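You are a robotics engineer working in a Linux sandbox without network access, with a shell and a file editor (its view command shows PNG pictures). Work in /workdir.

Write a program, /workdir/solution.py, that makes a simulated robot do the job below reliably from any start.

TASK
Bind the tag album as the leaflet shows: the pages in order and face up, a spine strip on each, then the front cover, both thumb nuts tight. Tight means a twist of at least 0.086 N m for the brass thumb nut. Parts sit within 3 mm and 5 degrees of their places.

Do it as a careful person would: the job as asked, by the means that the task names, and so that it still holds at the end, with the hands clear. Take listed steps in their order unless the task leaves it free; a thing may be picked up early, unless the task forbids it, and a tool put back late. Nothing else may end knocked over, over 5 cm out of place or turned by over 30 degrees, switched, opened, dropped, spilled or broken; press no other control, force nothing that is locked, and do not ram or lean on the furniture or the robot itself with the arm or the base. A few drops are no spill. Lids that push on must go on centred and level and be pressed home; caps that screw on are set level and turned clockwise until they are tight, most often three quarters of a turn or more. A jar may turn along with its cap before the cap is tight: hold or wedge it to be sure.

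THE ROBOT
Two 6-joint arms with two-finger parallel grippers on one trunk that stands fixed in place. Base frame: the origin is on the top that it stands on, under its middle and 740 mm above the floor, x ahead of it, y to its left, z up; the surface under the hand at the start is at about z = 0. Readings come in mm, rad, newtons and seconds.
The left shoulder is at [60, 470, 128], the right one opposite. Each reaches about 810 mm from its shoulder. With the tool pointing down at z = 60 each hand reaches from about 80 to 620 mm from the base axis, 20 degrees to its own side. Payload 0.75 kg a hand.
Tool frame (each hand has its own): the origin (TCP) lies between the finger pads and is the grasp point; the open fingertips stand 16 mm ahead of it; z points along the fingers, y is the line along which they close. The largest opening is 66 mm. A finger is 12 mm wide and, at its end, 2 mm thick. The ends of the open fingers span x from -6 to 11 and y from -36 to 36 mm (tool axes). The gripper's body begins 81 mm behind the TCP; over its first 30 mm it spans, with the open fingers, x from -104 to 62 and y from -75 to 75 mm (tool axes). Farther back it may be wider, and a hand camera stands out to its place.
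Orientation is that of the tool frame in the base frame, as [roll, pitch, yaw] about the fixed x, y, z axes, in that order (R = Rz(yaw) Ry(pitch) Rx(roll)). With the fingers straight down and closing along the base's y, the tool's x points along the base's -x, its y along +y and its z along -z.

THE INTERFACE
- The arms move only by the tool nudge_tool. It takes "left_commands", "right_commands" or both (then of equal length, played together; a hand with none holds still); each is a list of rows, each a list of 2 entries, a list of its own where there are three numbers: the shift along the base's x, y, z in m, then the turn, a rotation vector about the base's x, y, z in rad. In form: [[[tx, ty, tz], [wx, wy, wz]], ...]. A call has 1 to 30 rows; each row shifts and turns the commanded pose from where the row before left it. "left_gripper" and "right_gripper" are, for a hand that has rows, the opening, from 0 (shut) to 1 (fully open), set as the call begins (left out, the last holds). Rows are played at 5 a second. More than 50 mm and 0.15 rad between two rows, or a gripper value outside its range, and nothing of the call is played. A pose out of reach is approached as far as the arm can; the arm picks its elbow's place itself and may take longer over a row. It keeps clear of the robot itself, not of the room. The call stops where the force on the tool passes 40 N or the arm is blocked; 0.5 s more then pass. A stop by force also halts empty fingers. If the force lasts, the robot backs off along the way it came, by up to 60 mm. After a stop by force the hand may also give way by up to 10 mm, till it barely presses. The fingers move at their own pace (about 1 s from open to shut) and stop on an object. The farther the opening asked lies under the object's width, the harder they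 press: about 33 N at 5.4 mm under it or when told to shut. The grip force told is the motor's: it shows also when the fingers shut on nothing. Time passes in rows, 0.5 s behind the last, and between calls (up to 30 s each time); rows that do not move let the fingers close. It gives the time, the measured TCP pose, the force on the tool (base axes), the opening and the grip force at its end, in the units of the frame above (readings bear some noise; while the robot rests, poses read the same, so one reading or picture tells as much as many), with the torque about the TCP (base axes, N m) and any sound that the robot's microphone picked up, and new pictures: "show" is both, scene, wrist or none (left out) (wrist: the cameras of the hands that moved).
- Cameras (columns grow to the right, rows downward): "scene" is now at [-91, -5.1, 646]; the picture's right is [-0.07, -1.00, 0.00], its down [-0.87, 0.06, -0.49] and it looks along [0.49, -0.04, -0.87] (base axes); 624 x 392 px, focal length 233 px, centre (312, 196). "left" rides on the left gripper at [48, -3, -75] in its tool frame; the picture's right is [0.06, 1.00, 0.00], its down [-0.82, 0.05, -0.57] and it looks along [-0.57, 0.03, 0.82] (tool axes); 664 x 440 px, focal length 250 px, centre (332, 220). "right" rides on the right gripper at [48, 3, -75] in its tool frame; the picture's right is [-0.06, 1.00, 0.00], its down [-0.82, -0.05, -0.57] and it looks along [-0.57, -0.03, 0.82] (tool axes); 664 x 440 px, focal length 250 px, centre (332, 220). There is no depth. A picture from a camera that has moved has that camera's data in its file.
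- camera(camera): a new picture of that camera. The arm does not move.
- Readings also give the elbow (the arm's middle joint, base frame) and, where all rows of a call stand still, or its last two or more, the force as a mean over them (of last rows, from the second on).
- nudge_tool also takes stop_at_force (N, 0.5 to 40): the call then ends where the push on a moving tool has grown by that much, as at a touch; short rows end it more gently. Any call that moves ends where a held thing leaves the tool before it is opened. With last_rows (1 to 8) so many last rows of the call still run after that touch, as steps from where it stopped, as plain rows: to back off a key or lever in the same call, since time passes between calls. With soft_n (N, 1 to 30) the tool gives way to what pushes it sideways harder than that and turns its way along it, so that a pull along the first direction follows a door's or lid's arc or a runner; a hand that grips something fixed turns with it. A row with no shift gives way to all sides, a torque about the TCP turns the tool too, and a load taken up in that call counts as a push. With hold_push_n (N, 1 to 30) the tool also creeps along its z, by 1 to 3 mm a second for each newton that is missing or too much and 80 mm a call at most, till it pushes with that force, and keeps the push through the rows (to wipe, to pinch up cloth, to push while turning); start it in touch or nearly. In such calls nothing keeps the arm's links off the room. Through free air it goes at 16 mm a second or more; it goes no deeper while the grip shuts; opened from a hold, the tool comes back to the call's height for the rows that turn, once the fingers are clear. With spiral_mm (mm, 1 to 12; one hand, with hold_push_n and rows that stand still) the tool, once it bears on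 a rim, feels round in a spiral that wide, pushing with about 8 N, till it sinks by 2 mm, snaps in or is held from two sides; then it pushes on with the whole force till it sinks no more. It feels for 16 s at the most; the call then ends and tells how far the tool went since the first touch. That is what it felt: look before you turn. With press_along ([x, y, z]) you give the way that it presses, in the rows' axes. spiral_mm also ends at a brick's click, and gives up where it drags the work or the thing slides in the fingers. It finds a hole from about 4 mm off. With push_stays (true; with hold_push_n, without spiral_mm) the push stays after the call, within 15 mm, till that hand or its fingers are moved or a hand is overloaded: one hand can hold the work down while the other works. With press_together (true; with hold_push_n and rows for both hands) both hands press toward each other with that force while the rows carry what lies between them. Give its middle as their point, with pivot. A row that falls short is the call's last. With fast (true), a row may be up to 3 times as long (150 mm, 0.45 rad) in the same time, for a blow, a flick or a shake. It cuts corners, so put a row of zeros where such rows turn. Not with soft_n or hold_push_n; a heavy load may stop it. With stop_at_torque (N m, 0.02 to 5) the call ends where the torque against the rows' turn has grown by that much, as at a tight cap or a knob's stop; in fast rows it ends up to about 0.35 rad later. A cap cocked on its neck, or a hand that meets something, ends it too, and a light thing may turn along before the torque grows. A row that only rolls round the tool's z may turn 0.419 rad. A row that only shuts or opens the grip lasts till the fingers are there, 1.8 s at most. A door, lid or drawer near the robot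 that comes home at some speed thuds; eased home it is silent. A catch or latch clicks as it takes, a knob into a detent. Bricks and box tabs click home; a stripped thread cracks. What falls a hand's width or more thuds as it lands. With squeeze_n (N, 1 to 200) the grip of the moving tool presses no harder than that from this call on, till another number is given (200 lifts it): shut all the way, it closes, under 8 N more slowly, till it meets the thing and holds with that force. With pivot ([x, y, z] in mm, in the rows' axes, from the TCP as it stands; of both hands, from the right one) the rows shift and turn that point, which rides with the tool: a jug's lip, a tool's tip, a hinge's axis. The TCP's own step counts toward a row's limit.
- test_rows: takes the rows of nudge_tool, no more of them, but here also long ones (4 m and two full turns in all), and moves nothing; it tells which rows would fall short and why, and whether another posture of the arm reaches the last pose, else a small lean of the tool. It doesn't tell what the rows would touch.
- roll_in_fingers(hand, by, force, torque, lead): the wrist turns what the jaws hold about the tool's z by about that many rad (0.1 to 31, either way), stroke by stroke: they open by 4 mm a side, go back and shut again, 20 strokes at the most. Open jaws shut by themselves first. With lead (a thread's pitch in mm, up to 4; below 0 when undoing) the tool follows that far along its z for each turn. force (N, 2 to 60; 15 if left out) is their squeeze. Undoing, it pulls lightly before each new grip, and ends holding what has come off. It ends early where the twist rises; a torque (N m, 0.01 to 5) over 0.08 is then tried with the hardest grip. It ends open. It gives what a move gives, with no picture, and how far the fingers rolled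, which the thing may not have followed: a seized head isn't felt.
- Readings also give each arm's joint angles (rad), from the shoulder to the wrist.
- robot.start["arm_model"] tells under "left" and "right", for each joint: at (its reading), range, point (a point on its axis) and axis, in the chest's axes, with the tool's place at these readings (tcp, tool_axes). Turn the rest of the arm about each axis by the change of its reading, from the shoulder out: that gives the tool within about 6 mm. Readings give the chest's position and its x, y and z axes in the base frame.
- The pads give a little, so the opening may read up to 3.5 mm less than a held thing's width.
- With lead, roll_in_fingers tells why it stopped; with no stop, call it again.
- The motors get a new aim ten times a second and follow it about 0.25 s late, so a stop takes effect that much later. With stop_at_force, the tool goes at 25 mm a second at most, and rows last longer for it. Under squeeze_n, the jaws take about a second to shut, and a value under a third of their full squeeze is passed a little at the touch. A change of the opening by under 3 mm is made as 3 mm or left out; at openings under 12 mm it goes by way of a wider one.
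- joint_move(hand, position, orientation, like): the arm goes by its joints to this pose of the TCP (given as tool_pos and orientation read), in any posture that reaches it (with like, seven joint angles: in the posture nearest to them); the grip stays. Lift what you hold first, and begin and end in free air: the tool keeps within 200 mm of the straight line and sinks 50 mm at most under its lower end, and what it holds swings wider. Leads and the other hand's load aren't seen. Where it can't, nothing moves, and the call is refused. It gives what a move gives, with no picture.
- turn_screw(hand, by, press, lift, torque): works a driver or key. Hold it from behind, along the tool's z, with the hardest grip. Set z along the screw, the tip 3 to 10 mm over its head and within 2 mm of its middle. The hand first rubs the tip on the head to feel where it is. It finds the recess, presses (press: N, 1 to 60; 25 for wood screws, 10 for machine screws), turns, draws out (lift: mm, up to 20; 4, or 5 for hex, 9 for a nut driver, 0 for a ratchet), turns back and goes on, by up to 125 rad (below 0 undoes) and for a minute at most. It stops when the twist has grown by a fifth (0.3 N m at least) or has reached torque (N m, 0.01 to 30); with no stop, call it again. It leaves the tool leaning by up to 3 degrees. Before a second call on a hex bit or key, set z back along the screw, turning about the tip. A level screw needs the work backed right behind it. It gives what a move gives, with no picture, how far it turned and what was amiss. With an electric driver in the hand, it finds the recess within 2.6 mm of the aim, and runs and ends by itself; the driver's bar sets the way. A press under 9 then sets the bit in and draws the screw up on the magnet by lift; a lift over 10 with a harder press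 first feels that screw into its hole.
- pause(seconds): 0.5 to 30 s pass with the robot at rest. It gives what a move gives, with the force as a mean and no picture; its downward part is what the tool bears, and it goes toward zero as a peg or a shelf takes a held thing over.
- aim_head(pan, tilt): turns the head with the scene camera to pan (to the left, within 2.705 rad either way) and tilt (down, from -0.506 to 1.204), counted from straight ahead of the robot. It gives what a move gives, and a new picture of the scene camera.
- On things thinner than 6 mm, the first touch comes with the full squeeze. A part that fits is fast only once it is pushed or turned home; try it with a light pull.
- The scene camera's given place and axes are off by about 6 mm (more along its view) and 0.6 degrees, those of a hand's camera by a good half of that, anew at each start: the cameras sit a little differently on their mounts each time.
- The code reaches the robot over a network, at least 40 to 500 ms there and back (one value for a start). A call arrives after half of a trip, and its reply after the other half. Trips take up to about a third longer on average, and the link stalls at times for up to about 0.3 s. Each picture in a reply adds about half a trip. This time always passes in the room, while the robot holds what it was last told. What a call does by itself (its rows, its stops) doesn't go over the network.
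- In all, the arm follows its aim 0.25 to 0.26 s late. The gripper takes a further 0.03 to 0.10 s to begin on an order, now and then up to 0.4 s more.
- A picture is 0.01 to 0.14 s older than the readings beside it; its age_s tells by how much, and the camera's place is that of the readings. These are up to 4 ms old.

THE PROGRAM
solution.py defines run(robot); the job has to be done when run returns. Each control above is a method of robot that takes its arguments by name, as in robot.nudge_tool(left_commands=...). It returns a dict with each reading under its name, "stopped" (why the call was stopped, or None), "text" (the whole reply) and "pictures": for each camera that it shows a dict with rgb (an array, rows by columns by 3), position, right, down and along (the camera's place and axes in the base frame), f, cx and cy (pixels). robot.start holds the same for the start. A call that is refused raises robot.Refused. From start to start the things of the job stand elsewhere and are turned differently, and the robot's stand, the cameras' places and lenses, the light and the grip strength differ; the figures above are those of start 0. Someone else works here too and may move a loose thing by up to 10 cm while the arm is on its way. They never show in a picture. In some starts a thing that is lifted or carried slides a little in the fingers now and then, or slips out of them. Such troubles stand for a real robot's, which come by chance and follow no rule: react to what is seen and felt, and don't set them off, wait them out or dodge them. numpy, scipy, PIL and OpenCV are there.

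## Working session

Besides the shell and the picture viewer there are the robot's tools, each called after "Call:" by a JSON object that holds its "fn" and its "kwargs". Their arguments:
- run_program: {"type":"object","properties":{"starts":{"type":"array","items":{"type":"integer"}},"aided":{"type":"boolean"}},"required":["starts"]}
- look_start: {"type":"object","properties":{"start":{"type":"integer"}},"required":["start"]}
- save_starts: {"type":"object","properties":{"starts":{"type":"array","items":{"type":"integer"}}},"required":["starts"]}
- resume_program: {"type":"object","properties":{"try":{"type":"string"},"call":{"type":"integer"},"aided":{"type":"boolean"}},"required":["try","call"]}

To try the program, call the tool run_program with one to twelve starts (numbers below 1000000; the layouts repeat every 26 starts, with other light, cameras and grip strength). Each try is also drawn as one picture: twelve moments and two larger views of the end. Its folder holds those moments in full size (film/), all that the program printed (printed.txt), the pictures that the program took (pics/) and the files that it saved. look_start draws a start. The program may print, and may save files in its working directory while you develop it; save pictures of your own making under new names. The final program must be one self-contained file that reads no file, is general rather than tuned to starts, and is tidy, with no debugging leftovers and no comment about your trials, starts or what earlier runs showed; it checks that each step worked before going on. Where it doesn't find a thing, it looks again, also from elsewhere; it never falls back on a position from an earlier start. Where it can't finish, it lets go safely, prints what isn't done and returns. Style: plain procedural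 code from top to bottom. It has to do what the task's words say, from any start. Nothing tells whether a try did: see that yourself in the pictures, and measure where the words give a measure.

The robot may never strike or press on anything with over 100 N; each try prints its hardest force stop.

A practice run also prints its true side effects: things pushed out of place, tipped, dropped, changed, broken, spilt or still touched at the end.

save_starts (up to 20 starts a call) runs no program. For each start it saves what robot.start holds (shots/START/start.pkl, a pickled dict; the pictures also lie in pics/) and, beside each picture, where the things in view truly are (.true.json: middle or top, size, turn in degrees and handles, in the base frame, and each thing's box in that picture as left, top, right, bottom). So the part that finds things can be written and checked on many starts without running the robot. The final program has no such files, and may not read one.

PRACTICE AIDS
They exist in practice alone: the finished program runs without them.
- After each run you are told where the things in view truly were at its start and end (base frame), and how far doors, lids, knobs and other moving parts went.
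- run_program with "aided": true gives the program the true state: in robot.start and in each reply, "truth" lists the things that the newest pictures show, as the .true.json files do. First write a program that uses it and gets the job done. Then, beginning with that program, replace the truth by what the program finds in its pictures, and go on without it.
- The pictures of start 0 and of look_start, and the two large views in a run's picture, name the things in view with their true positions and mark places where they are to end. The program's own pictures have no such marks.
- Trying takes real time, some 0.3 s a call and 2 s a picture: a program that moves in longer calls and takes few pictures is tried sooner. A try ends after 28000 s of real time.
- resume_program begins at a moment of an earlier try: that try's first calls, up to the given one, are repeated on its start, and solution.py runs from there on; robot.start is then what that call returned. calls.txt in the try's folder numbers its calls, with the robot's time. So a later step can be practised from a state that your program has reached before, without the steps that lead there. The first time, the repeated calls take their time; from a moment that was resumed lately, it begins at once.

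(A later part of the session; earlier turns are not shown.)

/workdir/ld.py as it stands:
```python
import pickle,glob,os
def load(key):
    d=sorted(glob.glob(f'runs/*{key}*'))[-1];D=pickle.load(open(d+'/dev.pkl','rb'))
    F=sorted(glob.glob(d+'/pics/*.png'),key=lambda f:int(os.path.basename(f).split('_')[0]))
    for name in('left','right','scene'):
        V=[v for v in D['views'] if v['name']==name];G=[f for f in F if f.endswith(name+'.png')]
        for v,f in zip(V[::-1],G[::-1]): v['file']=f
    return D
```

Call:
{"fn": "resume_program", "kwargs": {"try": "runs/030_start4", "call": 497, "aided": true}}

```text
start 4: the program ran to its end; ended at 2097 s after 510 calls; force stops 0; side effects: none; picture: runs/031_start4/film.png
truly, at the start (base frame, mm): album back with two posts middle [303.0, -141.0, 23.0], turned -31.0 degrees; black spine strip middle [282.0, -450.0, 16.0], turned -90.0 degrees; teal tag page middle [384.0, 105.0, 17.0], turned -92.0 degrees; black spine strip middle [324.0, -450.0, 16.0], turned -90.0 degrees; cream tag page middle [303.0, 268.0, 17.0], turned -92.0 degrees; black spine strip middle [366.0, -450.0, 16.0], turned -90.0 degrees; red tag page middle [389.0, 265.0, 17.0], turned -92.0 degrees; black spine strip middle [408.0, -450.0, 16.0], turned -90.0 degrees; blue tag page middle [298.0, 108.0, 17.0], turned -92.0 degrees; album front cover middle [388.0, -290.0, 16.0], turned -90.0 degrees; brass thumb nut middle [297.0, -274.0, 13.0], turned 139.0 degrees; brass thumb nut middle [297.0, -322.0, 13.0], turned -90.0 degrees; rumpled yellow t-shirt middle [290.0, 474.0, 28.0], its own corners (two of the hem, then the upper outer ends) [[227.0, 492.0, 2.0], [256.0, 405.0, 2.0], [286.0, 378.0, 1.0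], [246.0, 556.0, 1.0]], the middle of its top edge [389.0, 453.0, 2.0], 20% lying open; album parts board middle [345.0, -370.0, 7.0], turned -90.0 degrees; napkin middle [300.0, -653.0, 20.0], its own corners [[291.0, -565.0, 1.0], [277.0, -635.0, 6.0], [290.0, -757.0, 1.0], [381.0, -594.0, 1.0]], 24% lying open; pad of kraft card middle [645.0, 470.0, 9.0], turned -83.0 degrees
truly, at the end (base frame, mm): album back with two posts middle [157.0, 8.0, 23.0], turned -89.0 degrees; teal tag page middle [157.0, 8.0, 12.0], turned -89.0 degrees; cream tag page middle [157.0, 8.0, 18.0], turned -88.0 degrees; red tag page middle [157.0, 8.0, 24.0], turned -89.0 degrees; blue tag page middle [157.0, 9.0, 30.0], turned -88.0 degrees; album front cover middle [157.0, 9.0, 35.0], turned -89.0 degrees; brass thumb nut middle [175.0, -33.0, 43.0], turned 132.0 degrees; brass thumb nut middle [173.0, 51.0, 43.0], turned 113.0 degrees; rumpled yellow t-shirt middle [290.0, 474.0, 28.0], its own corners (two of the hem, then the upper outer ends) [[227.0, 492.0, 2.0], [256.0, 405.0, 2.0], [286.0, 378.0, 1.0], [246.0, 556.0, 1.0]], the middle of its top edge [389.0, 453.0, 2.0], 20% lying open; album parts board middle [345.0, -370.0, 7.0], turned -90.0 degrees; napkin middle [300.0, -653.0, 20.0], its own corners [[291.0, -565.0, 1.0], [277.0, -635.0, 6.0], [290.0, -757.0, 1.0], [381.0, -594.0, 1.0]], 24% lying open; tag page board middle [344.0, 187.0, 7.0], turned -92.0 degrees; red ribbon reel middle [625.0, -550.0, 12.0], turned -90.0 degrees; pad of kraft card middle [645.0, 470.0, 9.0], turned -83.0 degrees
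trying again: the nut does not go onto its post
```

```bash
cd /workdir; grep -v "  nut \[\|truth album\|truth brass" runs/031_start4/dev.txt | cut -c1-220 | head -150
```

```text
[497] == tighten [1]
[502]   go [ 0.51 -5.02  9.4 ] [-1.49 -0.55 -0.07] [ 1.12 -0.04  2.63 -0.85 -0.5   0.48]
[504]   go [0.06 0.19 0.  ] [-0.12 -0.01 -0.11] [ 1.15  0.13  2.59 -0.63 -0.61  0.26]
[506]   go [ 0.53 -0.18 -1.03] [-0.    0.01 -0.2 ] [ 1.21  0.19  2.48 -0.59 -0.55  0.28]
[510] hold 53.4 [-0.1, 0.4, 0.3] [ 0.55  0.72 -2.09]
[524]   descend True z 60.5 [0.36 0.12 0.58] [ 0.1  -0.22 -0.1 ] F [-0.7, 0.0, 1.9]
[527]   grip 0.0 (3.1 0.2 5.0 | -179.93 -0.14 -59.71) z 59.3 23.4 (169.8 -33.7 54.3 | 0.00 0.00 -89.14) [0.5, 0.8, -0.1]
[535]   grip 2.1 (1.6 0.0 6.8 | -179.92 -0.28 -60.35) z 60.8 23.1 (170.1 -33.9 54.1 | 0.00 0.00 -90.05) [-0.5, -1.4, -0.9]
[544]   grip 4.2 (3.7 -0.3 6.7 | 179.50 -0.10 -60.27) z 60.5 23.4 (170.0 -34.0 53.8 | 0.00 0.00 -88.81) [0.3, 0.3, -0.9]
[552]   grip 6.3 (4.1 -0.1 6.0 | 179.81 -0.00 -60.07) z 59.5 23.4 (169.8 -33.9 53.5 | 0.00 0.00 -89.18) [-0.6, 0.6, -0.3]
[560]   grip 8.4 (3.0 -0.1 5.6 | -179.96 -0.38 -59.81) z 58.9 23.4 (169.8 -33.9 53.3 | 0.00 0.00 -90.19) [0.1, 0.3, -0.4]
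[568]   grip 10.5 (2.4 -0.2 5.3 | -179.84 0.07 -59.99) z 58.3 23.4 (170.0 -33.8 53.0 | 0.00 0.00 -89.60) [0.2, 0.4, -0.2]
[576]   grip 12.6 (3.2 -0.1 5.9 | 179.73 -0.22 -59.91) z 58.7 23.4 (169.6 -33.9 52.7 | 0.00 0.00 -89.97) [-0.3, -0.5, -0.1]
[586]   grip 14.7 (2.1 -0.3 6.0 | 179.83 -0.27 -60.57) z 58.5 23.4 (169.6 -34.0 52.5 | 0.00 0.00 -89.71) [-0.2, 0.0, -0.8]
[595]   grip 16.8 (3.2 -0.4 7.3 | 179.70 0.05 -60.49) z 59.5 23.4 (169.3 -34.1 52.2 | 0.00 0.00 -88.70) [0.3, -0.4, 0.6]
[603]   grip 18.9 (4.3 -0.0 6.5 | 179.74 -0.10 -60.24) z 58.5 23.4 (168.8 -34.1 51.9 | 0.00 0.00 -89.47) [-0.2, 0.6, -0.4]
[611]   grip 20.9 (3.4 -0.1 5.6 | 179.85 -0.28 -60.55) z 57.3 23.4 (168.6 -34.0 51.7 | 0.00 0.00 -88.75) [-0.5, -0.7, -1.0]
[619]   grip 23.0 (2.3 0.1 6.2 | 179.88 -0.23 -60.10) z 57.6 23.4 (168.5 -33.8 51.4 | 0.00 0.00 -88.98) [0.1, 0.7, 0.0]
[627]   grip 25.2 (2.2 -0.3 6.6 | 179.62 -0.30 -60.73) z 57.8 23.1 (168.5 -34.0 51.1 | 0.00 0.00 -89.26) [0.6, 0.5, -0.4]
[637]   grip 27.2 (3.1 -0.1 6.7 | 179.65 0.21 -59.56) z 57.6 23.4 (168.3 -34.3 50.9 | 0.00 0.00 -89.91) [0.0, 0.4, -0.1]
[645]   grip 29.3 (3.7 -0.5 5.8 | 179.52 0.02 -60.24) z 56.5 23.4 (168.2 -34.5 50.6 | 0.00 0.00 -90.25) [-1.0, 0.3, -0.5]
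[653]   grip 31.4 (2.6 -0.2 7.5 | 179.75 0.16 -60.36) z 57.8 23.4 (168.4 -34.4 50.3 | 0.00 0.00 -88.99) [-0.1, 0.7, -0.8]
[662]   grip 33.5 (4.6 -0.2 7.4 | 179.66 0.21 -59.96) z 57.5 23.4 (168.2 -34.5 50.1 | 0.00 0.00 -89.33) [-0.8, 0.7, -0.3]
[669]   grip 35.6 (2.6 -0.0 5.5 | -179.99 0.09 -60.49) z 55.3 23.4 (167.4 -34.6 49.8 | 0.00 0.00 -89.89) [-0.4, -0.2, -1.3]
[670] nudge_tool {'stop_at_torque': 0.16} stopped in row 16 (right hand): the torque grew by the amount asked; the commanded pose is now the measured one 
[679]   grip 37.6 (3.6 -0.2 5.8 | -179.64 0.05 -60.82) z 55.3 23.4 (168.1 -34.1 49.5 | 0.00 0.00 -86.13) [0.6, -0.5, 0.6]
[680] nudge_tool {'stop_at_torque': 0.16} stopped in row 3 (right hand): the torque grew by the amount asked; the commanded pose is now the measured one 
[686]   grip 37.8 (4.3 -0.4 6.3 | -179.79 0.30 -57.94) z 55.8 23.4 (167.6 -34.0 49.5 | 0.00 0.00 -94.91) [0.2, -1.5, 0.4]
[687] nudge_tool {'stop_at_torque': 0.16} stopped in row 3 (right hand): the torque grew by the amount asked; the commanded pose is now the measured one 
[694]   go [ -1.21   4.53 -11.  ] [1.76 0.53 0.42] [ 1.07 -0.26  2.63 -1.22 -0.45  0.85]
[698]   fit brown 0.79 [ 0.3  -1.06 -0.41] [-0.46  0.8   0.12]
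[698] CHECK (1,) True (150.6 8.6 9.0 | 0.00 0.00 -89.37)
[698] True
[698] == set_nut [0]
[711]   descend True z 24.0 [ 0.34 -0.08 -0.54] [0.25 0.41 0.1 ] F [0.4, 0.3, 1.4]
[712]    before grip brass thumb nut [297.0, -322.0, 13.0] -90.0 (287.4 -321.8 24.5 | -179.66 -0.34 -75.63)
[713]    opening 23.7
[719]   descend True z 72.5 [0.04 0.14 0.19] [ 0.12 -0.08  0.57] F [2.2, 12.5, -0.2]
[720]   held nut (4.2 0.0 4.2 | 179.01 -1.00 0.28) opening 23.7 grip 16.4
[720]   posts [1.72 0.  ] [-0.58  1.03  0.  ] 0.00
[733]   descend False z 58.5 [-0.33 -0.69 -5.  ] [-0.56 -0.1   0.15] F [0.5, 3.1, 4.2]
[737]   descend True z 72.2 [0.4  0.66 0.04] [0.36 0.02 0.19] F [-2.6, -9.8, -1.3]
[738]   held nut (4.3 0.0 4.1 | 178.81 -0.72 0.20) opening 23.7 grip 15.3
[738]   posts [1.76 0.  ] [-0.08  0.08  0.  ] 0.00
[749]   descend False z 58.4 [ 0.07  2.5  -5.41] [ 0.53 -0.13  0.12] F [-1.3, -3.7, 0.0]
[753]   descend True z 72.1 [1.24 1.6  3.21] [0.36 0.02 0.17] F [-1.3, -7.3, -1.7]
[754]   held nut (4.3 0.0 4.0 | 178.39 -1.22 0.22) opening 23.7 grip 16.0
[754]   posts [1.71 0.  ] [ 0.23 -0.2   0.  ] 0.00
[768]   descend False z 58.3 [-0.72  1.96 -5.06] [ 0.36 -0.13  0.17] F [0.4, 5.8, 0.2]
[770]   descend True z 72.0 [0.43 1.38 0.83] [0.42 0.02 0.18] F [0.1, -0.4, -0.3]
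[771]   held nut (4.3 0.0 3.9 | 178.15 -1.30 0.09) opening 23.7 grip 16.2
[771]   posts [1.74 0.  ] [-0.2   0.18  0.  ] 0.00
[787]   descend False z 58.2 [ 0.21  0.78 -5.77] [ 0.52 -0.47  0.18] F [-1.5, -8.7, -0.9]
[788] set_nut TROUBLE the nut does not go onto its post
[796]   descend False z 58.2 [ 0.36  5.2  -3.08] [ 1.21 -0.38  0.23] F [-1.6, -5.8, -1.9]
[800] == regain_album []
[802]   fit brown 0.70 [ 3.36 -1.17  0.74] [ 0.3  -0.32  0.92]
[804]   fit brown 0.72 [-0.26 -0.03  0.83] [ 0.3  -0.45  0.05]
[804] CHECK (0,) True (150.8 5.8 9.0 | 0.00 0.00 -88.40)
[804] True
[804] == tighten [0]
[809]   go [ 1.22  4.69 10.27] [ 1.55 -0.56  0.14] [ 1.12  0.03  2.54 -0.9  -0.5   0.6 ]
[811]   go [-0.05  0.18 -0.59] [0.11 0.2  0.06] [ 1.15  0.18  2.5  -0.69 -0.58  0.39]
[813]   go [-0.06  0.16  0.33] [-0.21 -0.34  0.18] [ 1.2   0.25  2.39 -0.66 -0.54  0.42]
[817] hold 53.7 [1.7, 0.3, -0.4] [0.01 0.11 0.66]
[832]   descend True z 60.5 [-0.42 -0.27  0.16] [ 0.01  0.19 -0.42] F [0.8, -0.6, 2.7]
[835]   grip 0.0 (3.8 0.1 5.7 | 179.87 0.10 0.25) z 60.1 23.4 (166.4 46.6 54.3 | 0.00 0.00 -90.31) [-0.2, -0.9, -0.6]
[842]   grip 2.2 (3.2 0.2 6.3 | -179.83 0.42 0.17) z 60.4 23.4 (165.9 47.4 54.1 | 0.00 0.00 -95.17) [-0.3, 1.2, -0.1]
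[851]   grip 4.3 (3.0 -0.4 7.2 | 179.89 -0.15 0.15) z 61.0 23.4 (166.0 47.0 53.8 | 0.00 0.00 -94.62) [-0.3, -0.5, -0.5]
[858]   grip 6.4 (3.2 0.3 6.6 | -179.94 -0.09 -0.24) z 60.1 23.4 (165.5 47.0 53.5 | 0.00 0.00 -94.46) [-0.7, -0.1, 0.2]
[865]   grip 8.4 (2.6 0.0 7.2 | -179.82 -0.14 -0.45) z 60.5 23.4 (165.2 47.8 53.3 | 0.00 0.00 -93.97) [-0.7, -0.3, -2.2]
[873]   grip 10.5 (2.4 -0.6 5.6 | -179.82 -0.08 -0.47) z 58.6 23.4 (165.2 48.3 53.0 | 0.00 0.00 -94.12) [0.3, -0.1, -1.8]
[880]   grip 12.6 (3.1 0.3 5.1 | -179.42 0.15 -0.82) z 57.8 23.4 (164.1 48.6 52.7 | 0.00 0.00 -94.58) [0.3, 0.4, -1.7]
[887]   grip 14.7 (3.5 -0.7 5.4 | -179.96 0.21 -0.52) z 57.9 23.4 (164.8 48.5 52.5 | 0.00 0.00 -93.78) [-1.4, -0.2, -1.7]
[894]   grip 16.8 (2.7 -0.1 5.9 | -179.61 0.16 -0.44) z 58.1 23.4 (164.1 48.7 52.2 | 0.00 0.00 -93.98) [-0.3, 0.3, -1.2]
[902]   grip 18.9 (2.5 0.3 5.5 | 179.87 0.04 0.22) z 57.5 23.4 (164.6 48.6 51.9 | 0.00 0.00 -94.00) [0.3, 0.3, -0.9]
[912]   grip 21.0 (3.0 -0.1 6.4 | -179.93 -0.10 -0.01) z 58.1 23.4 (164.7 48.3 51.7 | 0.00 0.00 -95.15) [0.0, -0.1, -1.1]
[920]   grip 23.1 (2.3 0.5 5.6 | -179.77 -0.08 -0.18) z 57.0 23.4 (164.1 48.6 51.4 | 0.00 0.00 -94.58) [-1.0, 1.1, -1.3]
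[927]   grip 25.2 (1.9 -0.4 7.0 | -179.94 -0.20 -0.18) z 58.1 23.4 (164.8 48.3 51.1 | 0.00 0.00 -94.41) [0.1, 0.9, -0.6]
[935]   grip 27.3 (1.3 -0.0 6.0 | -179.82 -0.08 -0.33) z 56.9 23.4 (164.2 48.8 50.9 | 0.00 0.00 -94.49) [-0.4, 0.6, -1.3]
[946]   grip 29.4 (2.5 0.6 7.0 | 179.36 -0.22 -0.19) z 57.5 23.4 (164.8 48.7 50.6 | 0.00 0.00 -94.38) [-1.3, -0.2, -1.5]
[954]   grip 31.5 (3.1 0.2 6.0 | -179.66 0.15 0.91) z 56.3 23.4 (164.0 48.4 50.3 | 0.00 0.00 -95.21) [-0.2, 0.1, -1.3]
[962]   grip 33.6 (3.6 -0.5 5.6 | 179.87 0.43 0.36) z 55.7 23.4 (164.8 48.0 50.1 | 0.00 0.00 -95.24) [0.0, 0.9, -0.8]
[971]   grip 35.7 (3.5 -0.1 5.3 | -179.94 0.13 -0.12) z 55.1 23.4 (164.3 48.3 49.8 | 0.00 0.00 -95.15) [1.4, -0.2, -0.7]
[977]   grip 37.8 (3.9 0.1 5.1 | -179.46 0.95 -1.06) z 54.7 23.4 (164.8 47.5 49.5 | 0.00 0.00 -94.51) [-0.9, -0.1, -1.2]
[986]   grip 39.8 (4.2 -0.6 6.3 | -179.76 0.36 -0.21) z 55.9 23.4 (165.9 47.0 49.5 | 0.00 0.00 -92.49) [0.9, -0.3, -1.7]
[987] nudge_tool {'stop_at_torque': 0.16} stopped in row 3 (left hand): the torque grew by the amount asked; the commanded pose is now the measured one 
[994]   grip 40.1 (3.2 -0.1 6.2 | 179.97 0.08 1.82) z 55.8 23.4 (165.8 47.0 49.5 | 0.00 0.00 -108.21) [0.6, -0.3, 0.5]
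[995] nudge_tool {'stop_at_torque': 0.16} stopped in row 3 (left hand): the torque grew by the amount asked; the commanded pose is now the measured one 
[1003]   go [ -2.14  -4.22 -12.38] [-1.66  0.89 -0.25] [ 1.07 -0.19  2.54 -1.25 -0.46  0.95]
[1006]   fit brown 0.76 [-0.21 -1.88  0.81] [ 0.79 -0.25 -0.56]
[1006] CHECK (0,) True (149.3 5.8 9.0 | 0.00 0.00 -88.96)
[1006] True
```

View /workdir/runs/031_start4/film.png

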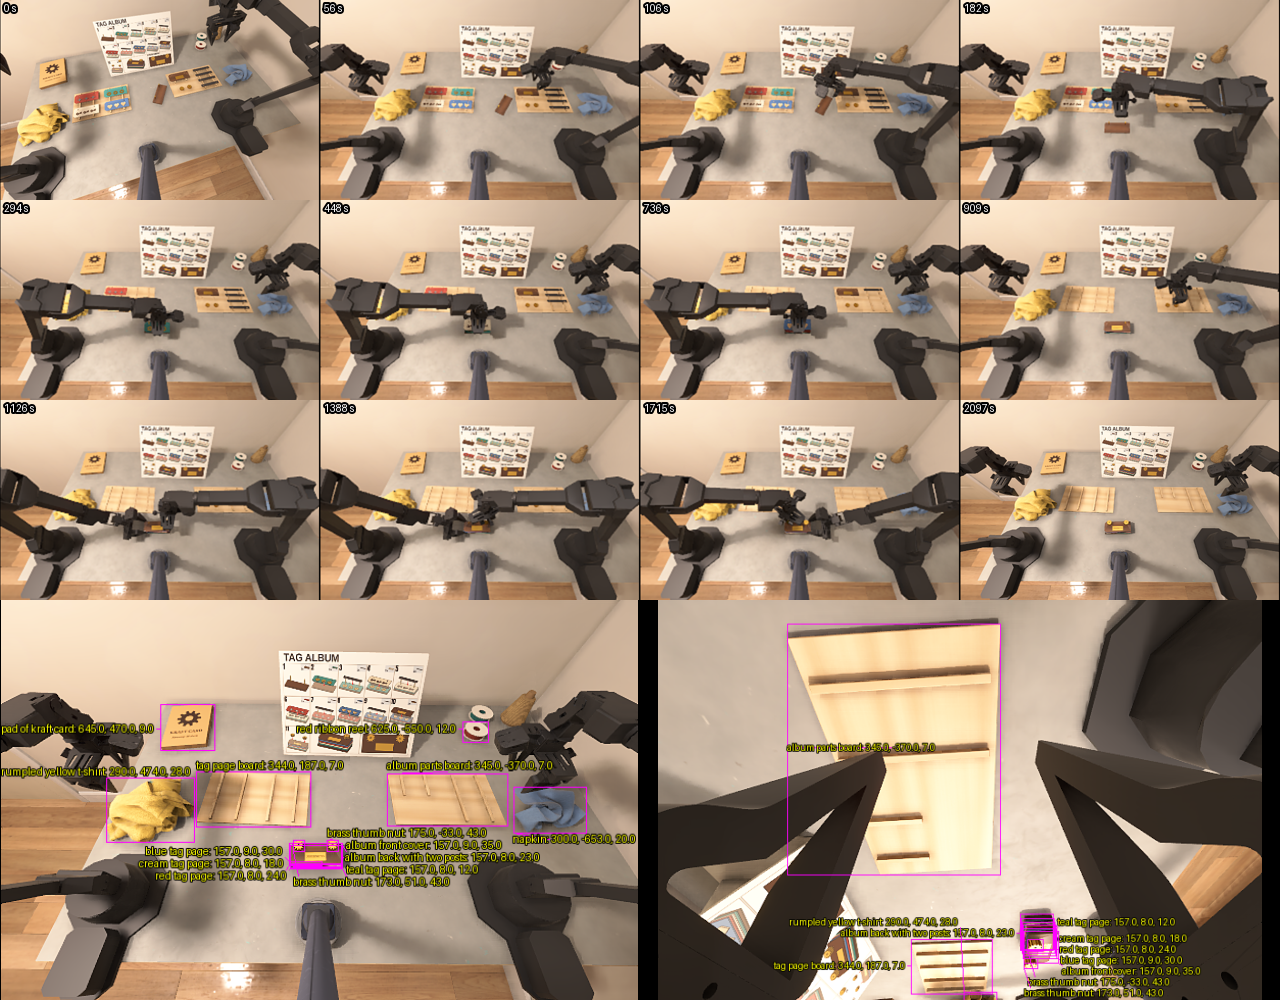

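```bash
cd /workdir && ls -l --time-style=full-iso runs/031_start4/pics/*.png | awk '{print $7,$9}' | sed 's/runs.031_start4.pics.//' | sort | awk 'NR%6==1' | cut -c1-8,19-; ls -l --time-style=full-iso runs/031_start4/ | cut -c25-; uptime; sed -n '527,545p' runs/031_start4/calls.txt | cut -c1-100; tail -3 runs/031_start4/printed.txt | cut -c1-300
```

```text
00:00:00 1007_left.png
00:00:00 1053_left.png
00:00:00 562_left.png
00:00:00 598_right.png
00:00:00 648_right.png
00:00:00 691_right.png
00:00:00 734_right.png
00:00:00 774_right.png
00:00:00 868_left.png
00:00:00 898_left.png
00:00:00 937_left.png
00:00:00 983_left.png

   23491 1970-01-01 00:00:00.000000000 +0000 calls.txt
  564872 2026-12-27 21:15:06.584033151 +0000 dev.pkl
   19222 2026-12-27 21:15:04.588033078 +0000 dev.txt
    4096 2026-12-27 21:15:45.492034573 +0000 film
 1542188 1970-01-01 00:00:00.000000000 +0000 film.png
    4096 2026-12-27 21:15:04.478905914 +0000 pics
      48 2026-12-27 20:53:00.343984678 +0000 printed.txt
   68087 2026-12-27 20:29:35.493922334 +0000 solution.py
 21:16:18 up  6:15,  0 users,  load average: 0.09, 0.03, 0.00
527 1021.1 s nudge_tool
528 1026.9 s nudge_tool
529 1029.4 s nudge_tool
530 1033.5 s nudge_tool
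531 1034.5 s nudge_tool
532 1036.0 s nudge_tool
533 1037.2 s nudge_tool
534 1038.5 s nudge_tool
535 1041.2 s nudge_tool
536 1047.4 s nudge_tool
537 1049.8 s nudge_tool
538 1053.9 s nudge_tool
539 1054.9 s nudge_tool
540 1056.5 s nudge_tool
541 1057.7 s nudge_tool
542 1058.8 s nudge_tool
543 1060.2 s nudge_tool
544 1062.8 s nudge_tool
545 1067.9 s nudge_tool
trying again: the nut does not go onto its post
```

```bash
cd /workdir && python3 sh.py 031_start4 503,505,507,510,810,812,814,817 0.6 4; cat /tmp/s1.py; grep -n "truth brass" runs/031_start4/dev.txt | tail -14; grep -n "truth brass" runs/031_start4/dev.txt | sed -n '17,22p'
```

```text
import sys;from ld import load
import numpy as np;np.set_printoptions(precision=2,suppress=True,linewidth=200)
D=load(sys.argv[1]);a,b=int(sys.argv[2]),int(sys.argv[3])
for s in D['steps']:
    if a<=s['n']<=b: print(s['n'],s['arm'],'drop %.1f z %.1f'%(s['drop'],s['z']),'miss',s['miss'][:3],np.degrees(s['miss'][3:]),'aim-q',(s['aim']-s['q'])*1000,s['lean'])
217:[946]    truth brass thumb [174.0, -32.0, 45.0] 131.0 1 [39.0, 52.0]
218:[946]    truth brass thumb [173.0, 52.0, 45.0] 11.0 1 [38.0, 52.0]
222:[954]    truth brass thumb [173.0, -32.0, 45.0] 131.0 1 [38.0, 52.0]
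223:[954]    truth brass thumb [172.0, 52.0, 45.0] -110.0 1 [38.0, 51.0]
227:[962]    truth brass thumb [174.0, -32.0, 45.0] 131.0 1 [38.0, 52.0]
228:[962]    truth brass thumb [172.0, 52.0, 44.0] 130.0 1 [38.0, 51.0]
232:[971]    truth brass thumb [173.0, -32.0, 45.0] 131.0 1 [38.0, 52.0]
233:[971]    truth brass thumb [172.0, 52.0, 44.0] 10.0 1 [37.0, 51.0]
237:[977]    truth brass thumb [174.0, -33.0, 45.0] 131.0 1 [38.0, 51.0]
238:[977]    truth brass thumb [172.0, 51.0, 44.0] -109.0 1 [37.0, 50.0]
243:[986]    truth brass thumb [174.0, -33.0, 45.0] 131.0 1 [38.0, 51.0]
244:[986]    truth brass thumb [173.0, 51.0, 44.0] 133.0 1 [37.0, 50.0]
249:[994]    truth brass thumb [175.0, -33.0, 44.0] 131.0 1 [38.0, 51.0]
250:[994]    truth brass thumb [173.0, 51.0, 43.0] 117.0 1 [37.0, 50.0]
78:[662]    truth brass thumb [176.0, -30.0, 44.0] 17.0 0 [37.0, 50.0]
82:[669]    truth brass thumb [176.0, -31.0, 44.0] -104.0 0 [37.0, 50.0]
88:[679]    truth brass thumb [176.0, -30.0, 43.0] 140.0 0 [37.0, 50.0]
93:[686]    truth brass thumb [176.0, -30.0, 43.0] 131.0 0 [37.0, 50.0]
146:[835]    truth brass thumb [175.0, -33.0, 44.0] 131.0 0 [37.0, 50.0]
147:[835]    truth brass thumb [174.0, 51.0, 48.0] -105.0 0 [42.0, 55.0]
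```

View /workdir/pics/m.png

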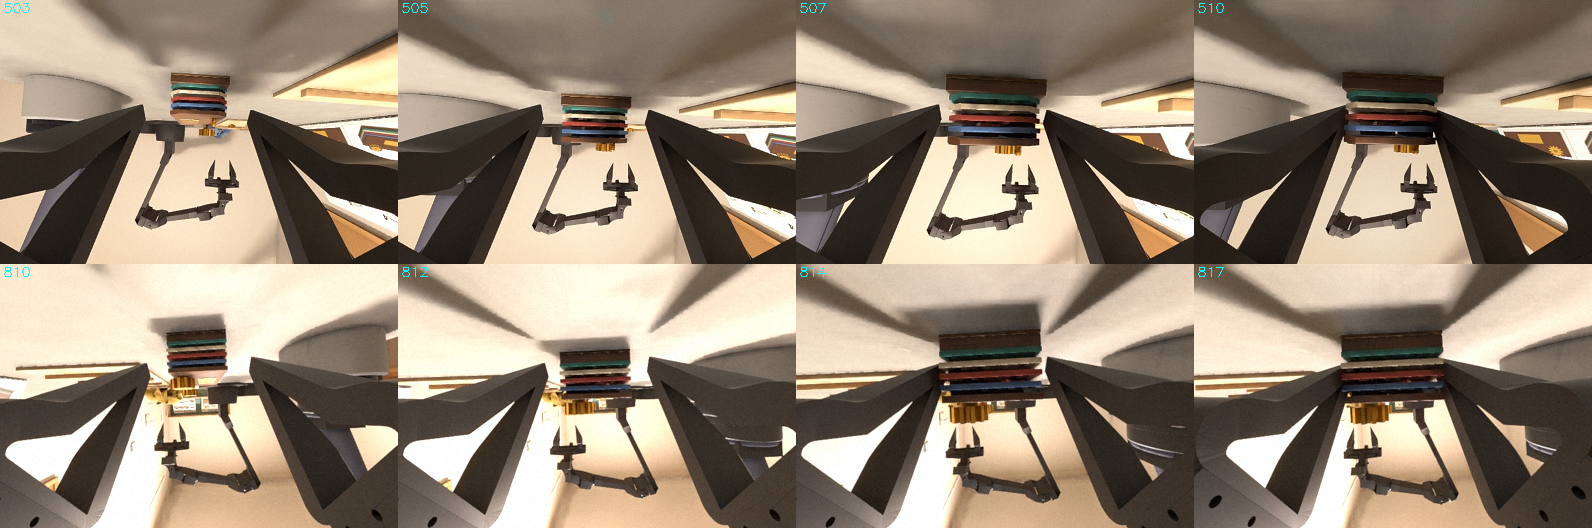

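```bash
cd /workdir && python3 -c "$(cat /tmp/s1.py)" 031_start4 719 797; python3 sh.py 031_start4 720,738,754,771 2 2 230,120,560,340
```

```text
719 right drop 1.8 z 72.3 miss [-0.17 -0.4  -1.53] [ 0.23 -0.08  0.59] aim-q [ 10.57 -52.23  52.69 -21.95 -37.72  28.55] [ 1. -1.  1.  1. -1.  1.]
722 right drop 5.4 z 70.5 miss [  0.13   1.42 -17.74] [ 0.53 -0.24 -0.02] aim-q [  4.61 -16.5   36.1  -25.35 -28.3   18.89] [-1.  1.  1.  1. -1. -1.]
723 right drop 0.3 z 68.4 miss [ -0.49  -0.1  -11.97] [-0.04 -0.05  0.07] aim-q [  4.95 -16.06  29.25 -23.9  -22.33  19.33] [-1.  1.  1.  1. -1. -1.]
724 right drop 0.3 z 68.1 miss [-0.58  0.54 -9.88] [ 0.02 -0.06  0.06] aim-q [  4.86 -17.37  31.66 -21.62 -26.53  19.14] [-1.  1.  1.  1. -1. -1.]
725 right drop 0.3 z 67.9 miss [-0.59  0.67 -9.6 ] [ 0.14 -0.06  0.07] aim-q [  5.08 -16.95  31.23 -19.62 -28.    19.38] [-1.  1.  1.  1. -1. -1.]
726 right drop 0.3 z 67.8 miss [-0.68  0.77 -9.4 ] [ 0.14 -0.06  0.07] aim-q [  4.41 -15.02  28.64 -19.17 -24.28  19.13] [-1.  1.  1.  1. -1. -1.]
727 right drop 2.2 z 66.2 miss [-0.07 -0.01 -9.35] [-0.15 -0.11  0.06] aim-q [  4.51 -15.58  31.38 -19.19 -26.4   19.31] [-1.  1.  1.  1. -1. -1.]
728 right drop 2.2 z 64.3 miss [-0.16 -0.2  -7.66] [-0.15 -0.11  0.05] aim-q [  4.78 -14.04  29.91 -19.57 -23.86  19.78] [-1.  1.  1.  1. -1. -1.]
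729 right drop 2.2 z 63.7 miss [-0.25 -0.32 -5.85] [-0.27 -0.11  0.05] aim-q [  4.99 -12.    31.57 -20.09 -23.58  19.17] [-1.  1.  1.  1. -1. -1.]
730 right drop 2.2 z 63.5 miss [-0.34 -0.76 -5.22] [-0.44 -0.1   0.1 ] aim-q [  5.12  -8.72  32.33 -20.46 -23.4   19.43] [-1.  1.  1.  1. -1. -1.]
731 right drop 2.2 z 63.6 miss [-0.34 -0.79 -5.  ] [-0.55 -0.1   0.1 ] aim-q [  5.52  -8.65  29.82 -21.54 -30.73  18.86] [-1.  1. -1.  1.  1. -1.]
732 right drop 2.2 z 63.4 miss [-0.3  -0.73 -5.05] [-0.27 -0.22  0.16] aim-q [  5.34  -1.64  34.04 -20.78 -22.57  18.71] [-1.  1.  1.  1. -1. -1.]
735 right drop 4.3 z 75.7 miss [-1.1  -1.19 -9.09] [-0.43  0.33  0.2 ] aim-q [ 10.95 -17.56  31.7  -22.67 -31.44  26.5 ] [ 1.  1.  1. -1. -1.  1.]
736 right drop 0.3 z 74.1 miss [-0.8   1.76 -3.57] [0.42 0.3  0.2 ] aim-q [ 10.9  -19.5   30.84 -19.86 -24.14  26.9 ] [ 1.  1.  1.  1. -1.  1.]
737 right drop 2.2 z 72.1 miss [-0.09 -0.54 -1.91] [-0.15  0.09  0.18] aim-q [ 10.29 -22.59  37.44 -19.39 -35.05  26.2 ] [ 1.  1.  1.  1. -1.  1.]
740 right drop 5.4 z 67.8 miss [  0.08   0.11 -17.64] [ 0.25 -0.    0.09] aim-q [  2.84 -17.98  26.69 -22.81 -20.06  17.68] [-1.  1.  1.  1. -1. -1.]
741 right drop 0.3 z 70.5 miss [ 0.2   1.26 -9.44] [0.14 0.06 0.12] aim-q [  4.02 -16.64  24.59 -24.06 -23.72  20.  ] [-1.  1. -1.  1. -1. -1.]
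742 right drop 0.3 z 69.3 miss [ -0.6   -0.79 -12.17] [-0.26  0.07  0.07] aim-q [  3.85 -17.57  32.98 -23.93 -23.94  18.01] [-1.  1.  1.  1.  1. -1.]
743 right drop 2.2 z 67.9 miss [ -0.06   0.21 -10.92] [ 0.02 -0.05  0.18] aim-q [  4.2  -17.15  34.93 -24.12 -25.85  18.47] [-1.  1.  1.  1. -1. -1.]
744 right drop 2.2 z 64.0 miss [-0.25 -0.   -9.51] [-0.04 -0.05  0.18] aim-q [  4.27 -13.42  22.42 -24.   -17.91  18.77] [-1.  1.  1.  1. -1. -1.]
745 right drop 2.2 z 64.3 miss [-0.03  1.36 -5.62] [ 0.02 -0.06  0.16] aim-q [  4.98 -13.23  20.57 -24.   -26.57  19.39] [-1.  1. -1.  1. -1. -1.]
746 right drop 2.2 z 63.6 miss [-0.64  0.33 -5.93] [ 0.02 -0.06  0.17] aim-q [  4.05 -11.27  32.04 -19.91 -25.09  19.16] [-1.  1.  1.  1. -1. -1.]
747 right drop 2.2 z 63.6 miss [-0.79 -0.65 -5.2 ] [-0.26  0.12  0.11] aim-q [  4.05  -9.57  36.4  -18.07 -28.96  19.17] [-1.  1.  1.  1. -1. -1.]
748 right drop 2.2 z 63.5 miss [-0.79 -0.65 -5.2 ] [-0.26  0.12  0.11] aim-q [  4.1   -7.08  38.93 -16.6  -29.82  19.34] [-1.  1.  1.  1. -1. -1.]
751 right drop 5.6 z 75.1 miss [  0.21  -0.76 -10.97] [0.02 0.2  0.22] aim-q [  9.21 -51.8   50.11 -20.74 -32.69  24.92] [ 1. -1.  1.  1. -1.  1.]
752 right drop 2.2 z 73.3 miss [ 0.32 -0.79 -3.08] [0.02 0.2  0.2 ] aim-q [  9.1  -49.55  47.19 -20.74 -31.83  24.97] [ 1. -1.  1.  1. -1.  1.]
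753 right drop 1.6 z 68.8 miss [ 0.53 -0.05 -1.27] [0.02 0.2  0.19] aim-q [  9.15 -23.76  34.09 -22.77 -27.08  25.33] [ 1.  1.  1.  1. -1.  1.]
756 right drop 5.1 z 65.9 miss [  0.65   1.59 -17.23] [0.37 0.05 0.09] aim-q [  4.84 -17.99  22.86 -23.17 -26.39  18.9 ] [-1.  1.  1.  1. -1. -1.]
757 right drop 0.3 z 68.9 miss [-0.26  3.89 -7.64] [ 0.36 -0.01  0.17] aim-q [  4.99 -10.51  10.6  -19.14 -24.05  20.84] [-1.  1. -1.  1. -1. -1.]
758 right drop 0.3 z 69.2 miss [ -1.12   1.28 -10.64] [-0.26  0.18  0.06] aim-q [  5.07  -5.37   3.29 -20.63 -17.73  20.91] [-1.  1. -1.  1.  1. -1.]
759 right drop 0.3 z 70.2 miss [ -0.13   0.64 -10.91] [-0.38 -0.1   0.11] aim-q [  5.69  -5.06   7.13 -24.59 -18.87  21.08] [-1.  1. -1.  1.  1. -1.]
760 right drop 0.3 z 68.5 miss [  0.14  -0.59 -11.91] [-0.39 -0.33  0.17] aim-q [  6.15  -8.05  17.94 -23.73 -20.1   21.36] [-1.  1.  1.  1.  1. -1.]
761 right drop 2.2 z 68.4 miss [ -0.16   0.09 -10.27] [-0.1  -0.34  0.17] aim-q [  5.33  -9.39  27.51 -21.9  -27.15  21.15] [-1.  1.  1.  1. -1. -1.]
762 right drop 0.3 z 68.0 miss [ -0.31  -0.84 -10.17] [-0.16 -0.22  0.12] aim-q [  5.46  -7.7   24.05 -22.26 -20.97  21.43] [-1.  1.  1.  1.  1. -1.]
763 right drop 0.3 z 65.4 miss [-0.3  -0.86 -9.75] [-0.27 -0.22  0.11] aim-q [  6.12 -13.21  26.2  -22.08 -33.34  21.81] [-1.  1.  1.  1.  1. -1.]
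764 right drop 2.2 z 64.3 miss [-0.05  2.24 -7.22] [ 0.76 -0.42  0.13] aim-q [  5.42 -37.22  29.79 -23.19 -25.7   22.04] [-1. -1.  1.  1. -1. -1.]
765 right drop 2.2 z 63.5 miss [ 0.04 -1.79 -6.04] [-0.39 -0.33  0.1 ] aim-q [  6.36 -12.22  32.75 -27.34 -24.51  22.61] [-1.  1.  1. -1. -1. -1.]
766 right drop 2.2 z 63.5 miss [-0.88 -1.68 -5.25] [-0.39 -0.22  0.1 ] aim-q [  6.33 -10.96  37.91 -20.86 -25.87  22.54] [-1.  1.  1.  1. -1. -1.]
767 right drop 2.2 z 63.5 miss [-0.88 -1.79 -5.25] [-0.39 -0.22  0.1 ] aim-q [  6.44  -5.26  34.9  -19.97 -20.24  21.85] [-1.  1.  1.  1. -1. -1.]
770 right drop 5.2 z 71.1 miss [ -0.48  -1.42 -10.4 ] [-0.38  0.1   0.21] aim-q [ 10.44 -24.91  31.95 -22.61 -26.3   26.36] [ 1.  1.  1.  1. -1.  1.]
773 right drop 4.8 z 68.0 miss [  0.52   1.29 -16.9 ] [ 0.31 -0.    0.09] aim-q [  1.98 -18.46  29.96 -21.14 -24.84  15.59] [-1.  1.  1.  1. -1. -1.]
774 right drop 0.3 z 69.1 miss [ 0.4   1.68 -9.77] [0.02 0.18 0.18] aim-q [  2.7  -12.74  14.61 -21.66 -22.14  16.39] [-1.  1. -1.  1.  1. -1.]
775 right drop 0.3 z 69.1 miss [  0.     1.12 -10.94] [-0.15  0.18  0.18] aim-q [  2.85  -8.42   7.82 -21.67 -17.79  16.54] [-1.  1. -1.  1.  1. -1.]
776 right drop 0.3 z 71.4 miss [ -0.1    1.02 -10.95] [-0.15  0.18  0.18] aim-q [  4.63 -12.37  23.48 -24.67 -28.15  18.61] [-1.  1. -1.  1.  1. -1.]
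777 right drop 2.2 z 69.9 miss [ -0.85  -1.05 -13.15] [-0.15  0.01  0.19] aim-q [  5.11 -10.66  32.74 -24.93 -26.16  19.52] [-1.  1.  1.  1. -1. -1.]
778 right drop 0.3 z 67.9 miss [ -0.6   -0.73 -11.65] [-0.15 -0.11  0.18] aim-q [  4.79  -9.79  25.51 -22.79 -22.39  19.11] [-1.  1.  1.  1.  1. -1.]
779 right drop 0.3 z 67.6 miss [-0.3   0.78 -9.7 ] [ 0.13 -0.12  0.18] aim-q [  4.7  -11.1   27.92 -21.13 -27.4   18.93] [-1.  1.  1.  1. -1. -1.]
780 right drop 0.3 z 66.2 miss [-0.3   0.91 -9.42] [ 0.25 -0.12  0.18] aim-q [  5.62 -12.73  27.2  -21.24 -30.67  21.11] [-1.  1.  1.  1. -1. -1.]
781 right drop 0.3 z 65.3 miss [-0.37  1.46 -8.04] [ 0.42 -0.24  0.12] aim-q [  5.73 -14.07  27.59 -21.38 -33.83  21.6 ] [-1.  1.  1.  1. -1. -1.]
782 right drop 2.2 z 64.6 miss [-0.03  1.26 -7.14] [ 0.41 -0.36  0.12] aim-q [  5.61 -16.08  36.34 -21.73 -42.    21.54] [-1.  1.  1.  1. -1. -1.]
783 right drop 2.2 z 63.7 miss [-0.13  0.12 -6.44] [ 0.3  -0.35  0.12] aim-q [  5.07 -32.81  27.47 -20.72 -26.73  19.31] [-1. -1.  1.  1. -1. -1.]
784 right drop 2.2 z 63.6 miss [-0.37 -1.42 -5.48] [-0.67 -0.09  0.21] aim-q [  5.78  -3.21  24.42 -22.76 -22.96  20.43] [-1.  1.  1.  1.  1. -1.]
785 right drop 2.2 z 63.5 miss [-0.23 -1.01 -5.37] [-0.67 -0.21  0.21] aim-q [  5.77  -0.88  17.42 -22.2  -24.78  20.18] [-1.  1. -1.  1.  1. -1.]
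786 right drop 2.2 z 63.4 miss [-0.33 -0.97 -5.3 ] [-0.5  -0.21  0.21] aim-q [  5.72   0.33  32.33 -22.37 -27.08  20.15] [-1.  1.  1.  1. -1. -1.]
790 right drop 12.0 z 72.5 miss [  0.5    1.4  -23.62] [-0.15  0.19  0.15] aim-q [  4.5  -11.38  34.48 -26.43 -28.29  20.06] [-1.  1.  1.  1. -1. -1.]
791 right drop 10.0 z 62.9 miss [  0.06   1.37 -14.31] [-0.38 -0.04  0.12] aim-q [  3.25  -8.39  30.34 -24.74 -27.05  17.83] [-1.  1.  1.  1. -1. -1.]
792 right drop 3.3 z 60.1 miss [ 0.37  1.2  -4.67] [-0.15  0.01  0.16] aim-q [  3.48  -7.52  20.45 -24.39 -28.41  17.03] [-1.  1. -1.  1. -1. -1.]
793 right drop 2.2 z 60.3 miss [ 0.07  0.7  -1.9 ] [-0.04  0.    0.21] aim-q [  4.3   -3.89  21.87 -25.46 -27.17  18.13] [-1.  1. -1.  1. -1. -1.]
794 right drop 2.2 z 59.9 miss [-0.42 -0.51 -2.07] [-0.38  0.01  0.21] aim-q [  4.66   2.74  26.09 -25.72 -19.21  18.72] [-1.  1.  1.  1. -1. -1.]
795 right drop 2.0 z 60.0 miss [-0.6  -0.68 -1.73] [-0.78  0.08  0.2 ] aim-q [  4.85   4.4   20.04 -25.83 -21.74  18.79] [-1.  1. -1.  1.  1. -1.]
```

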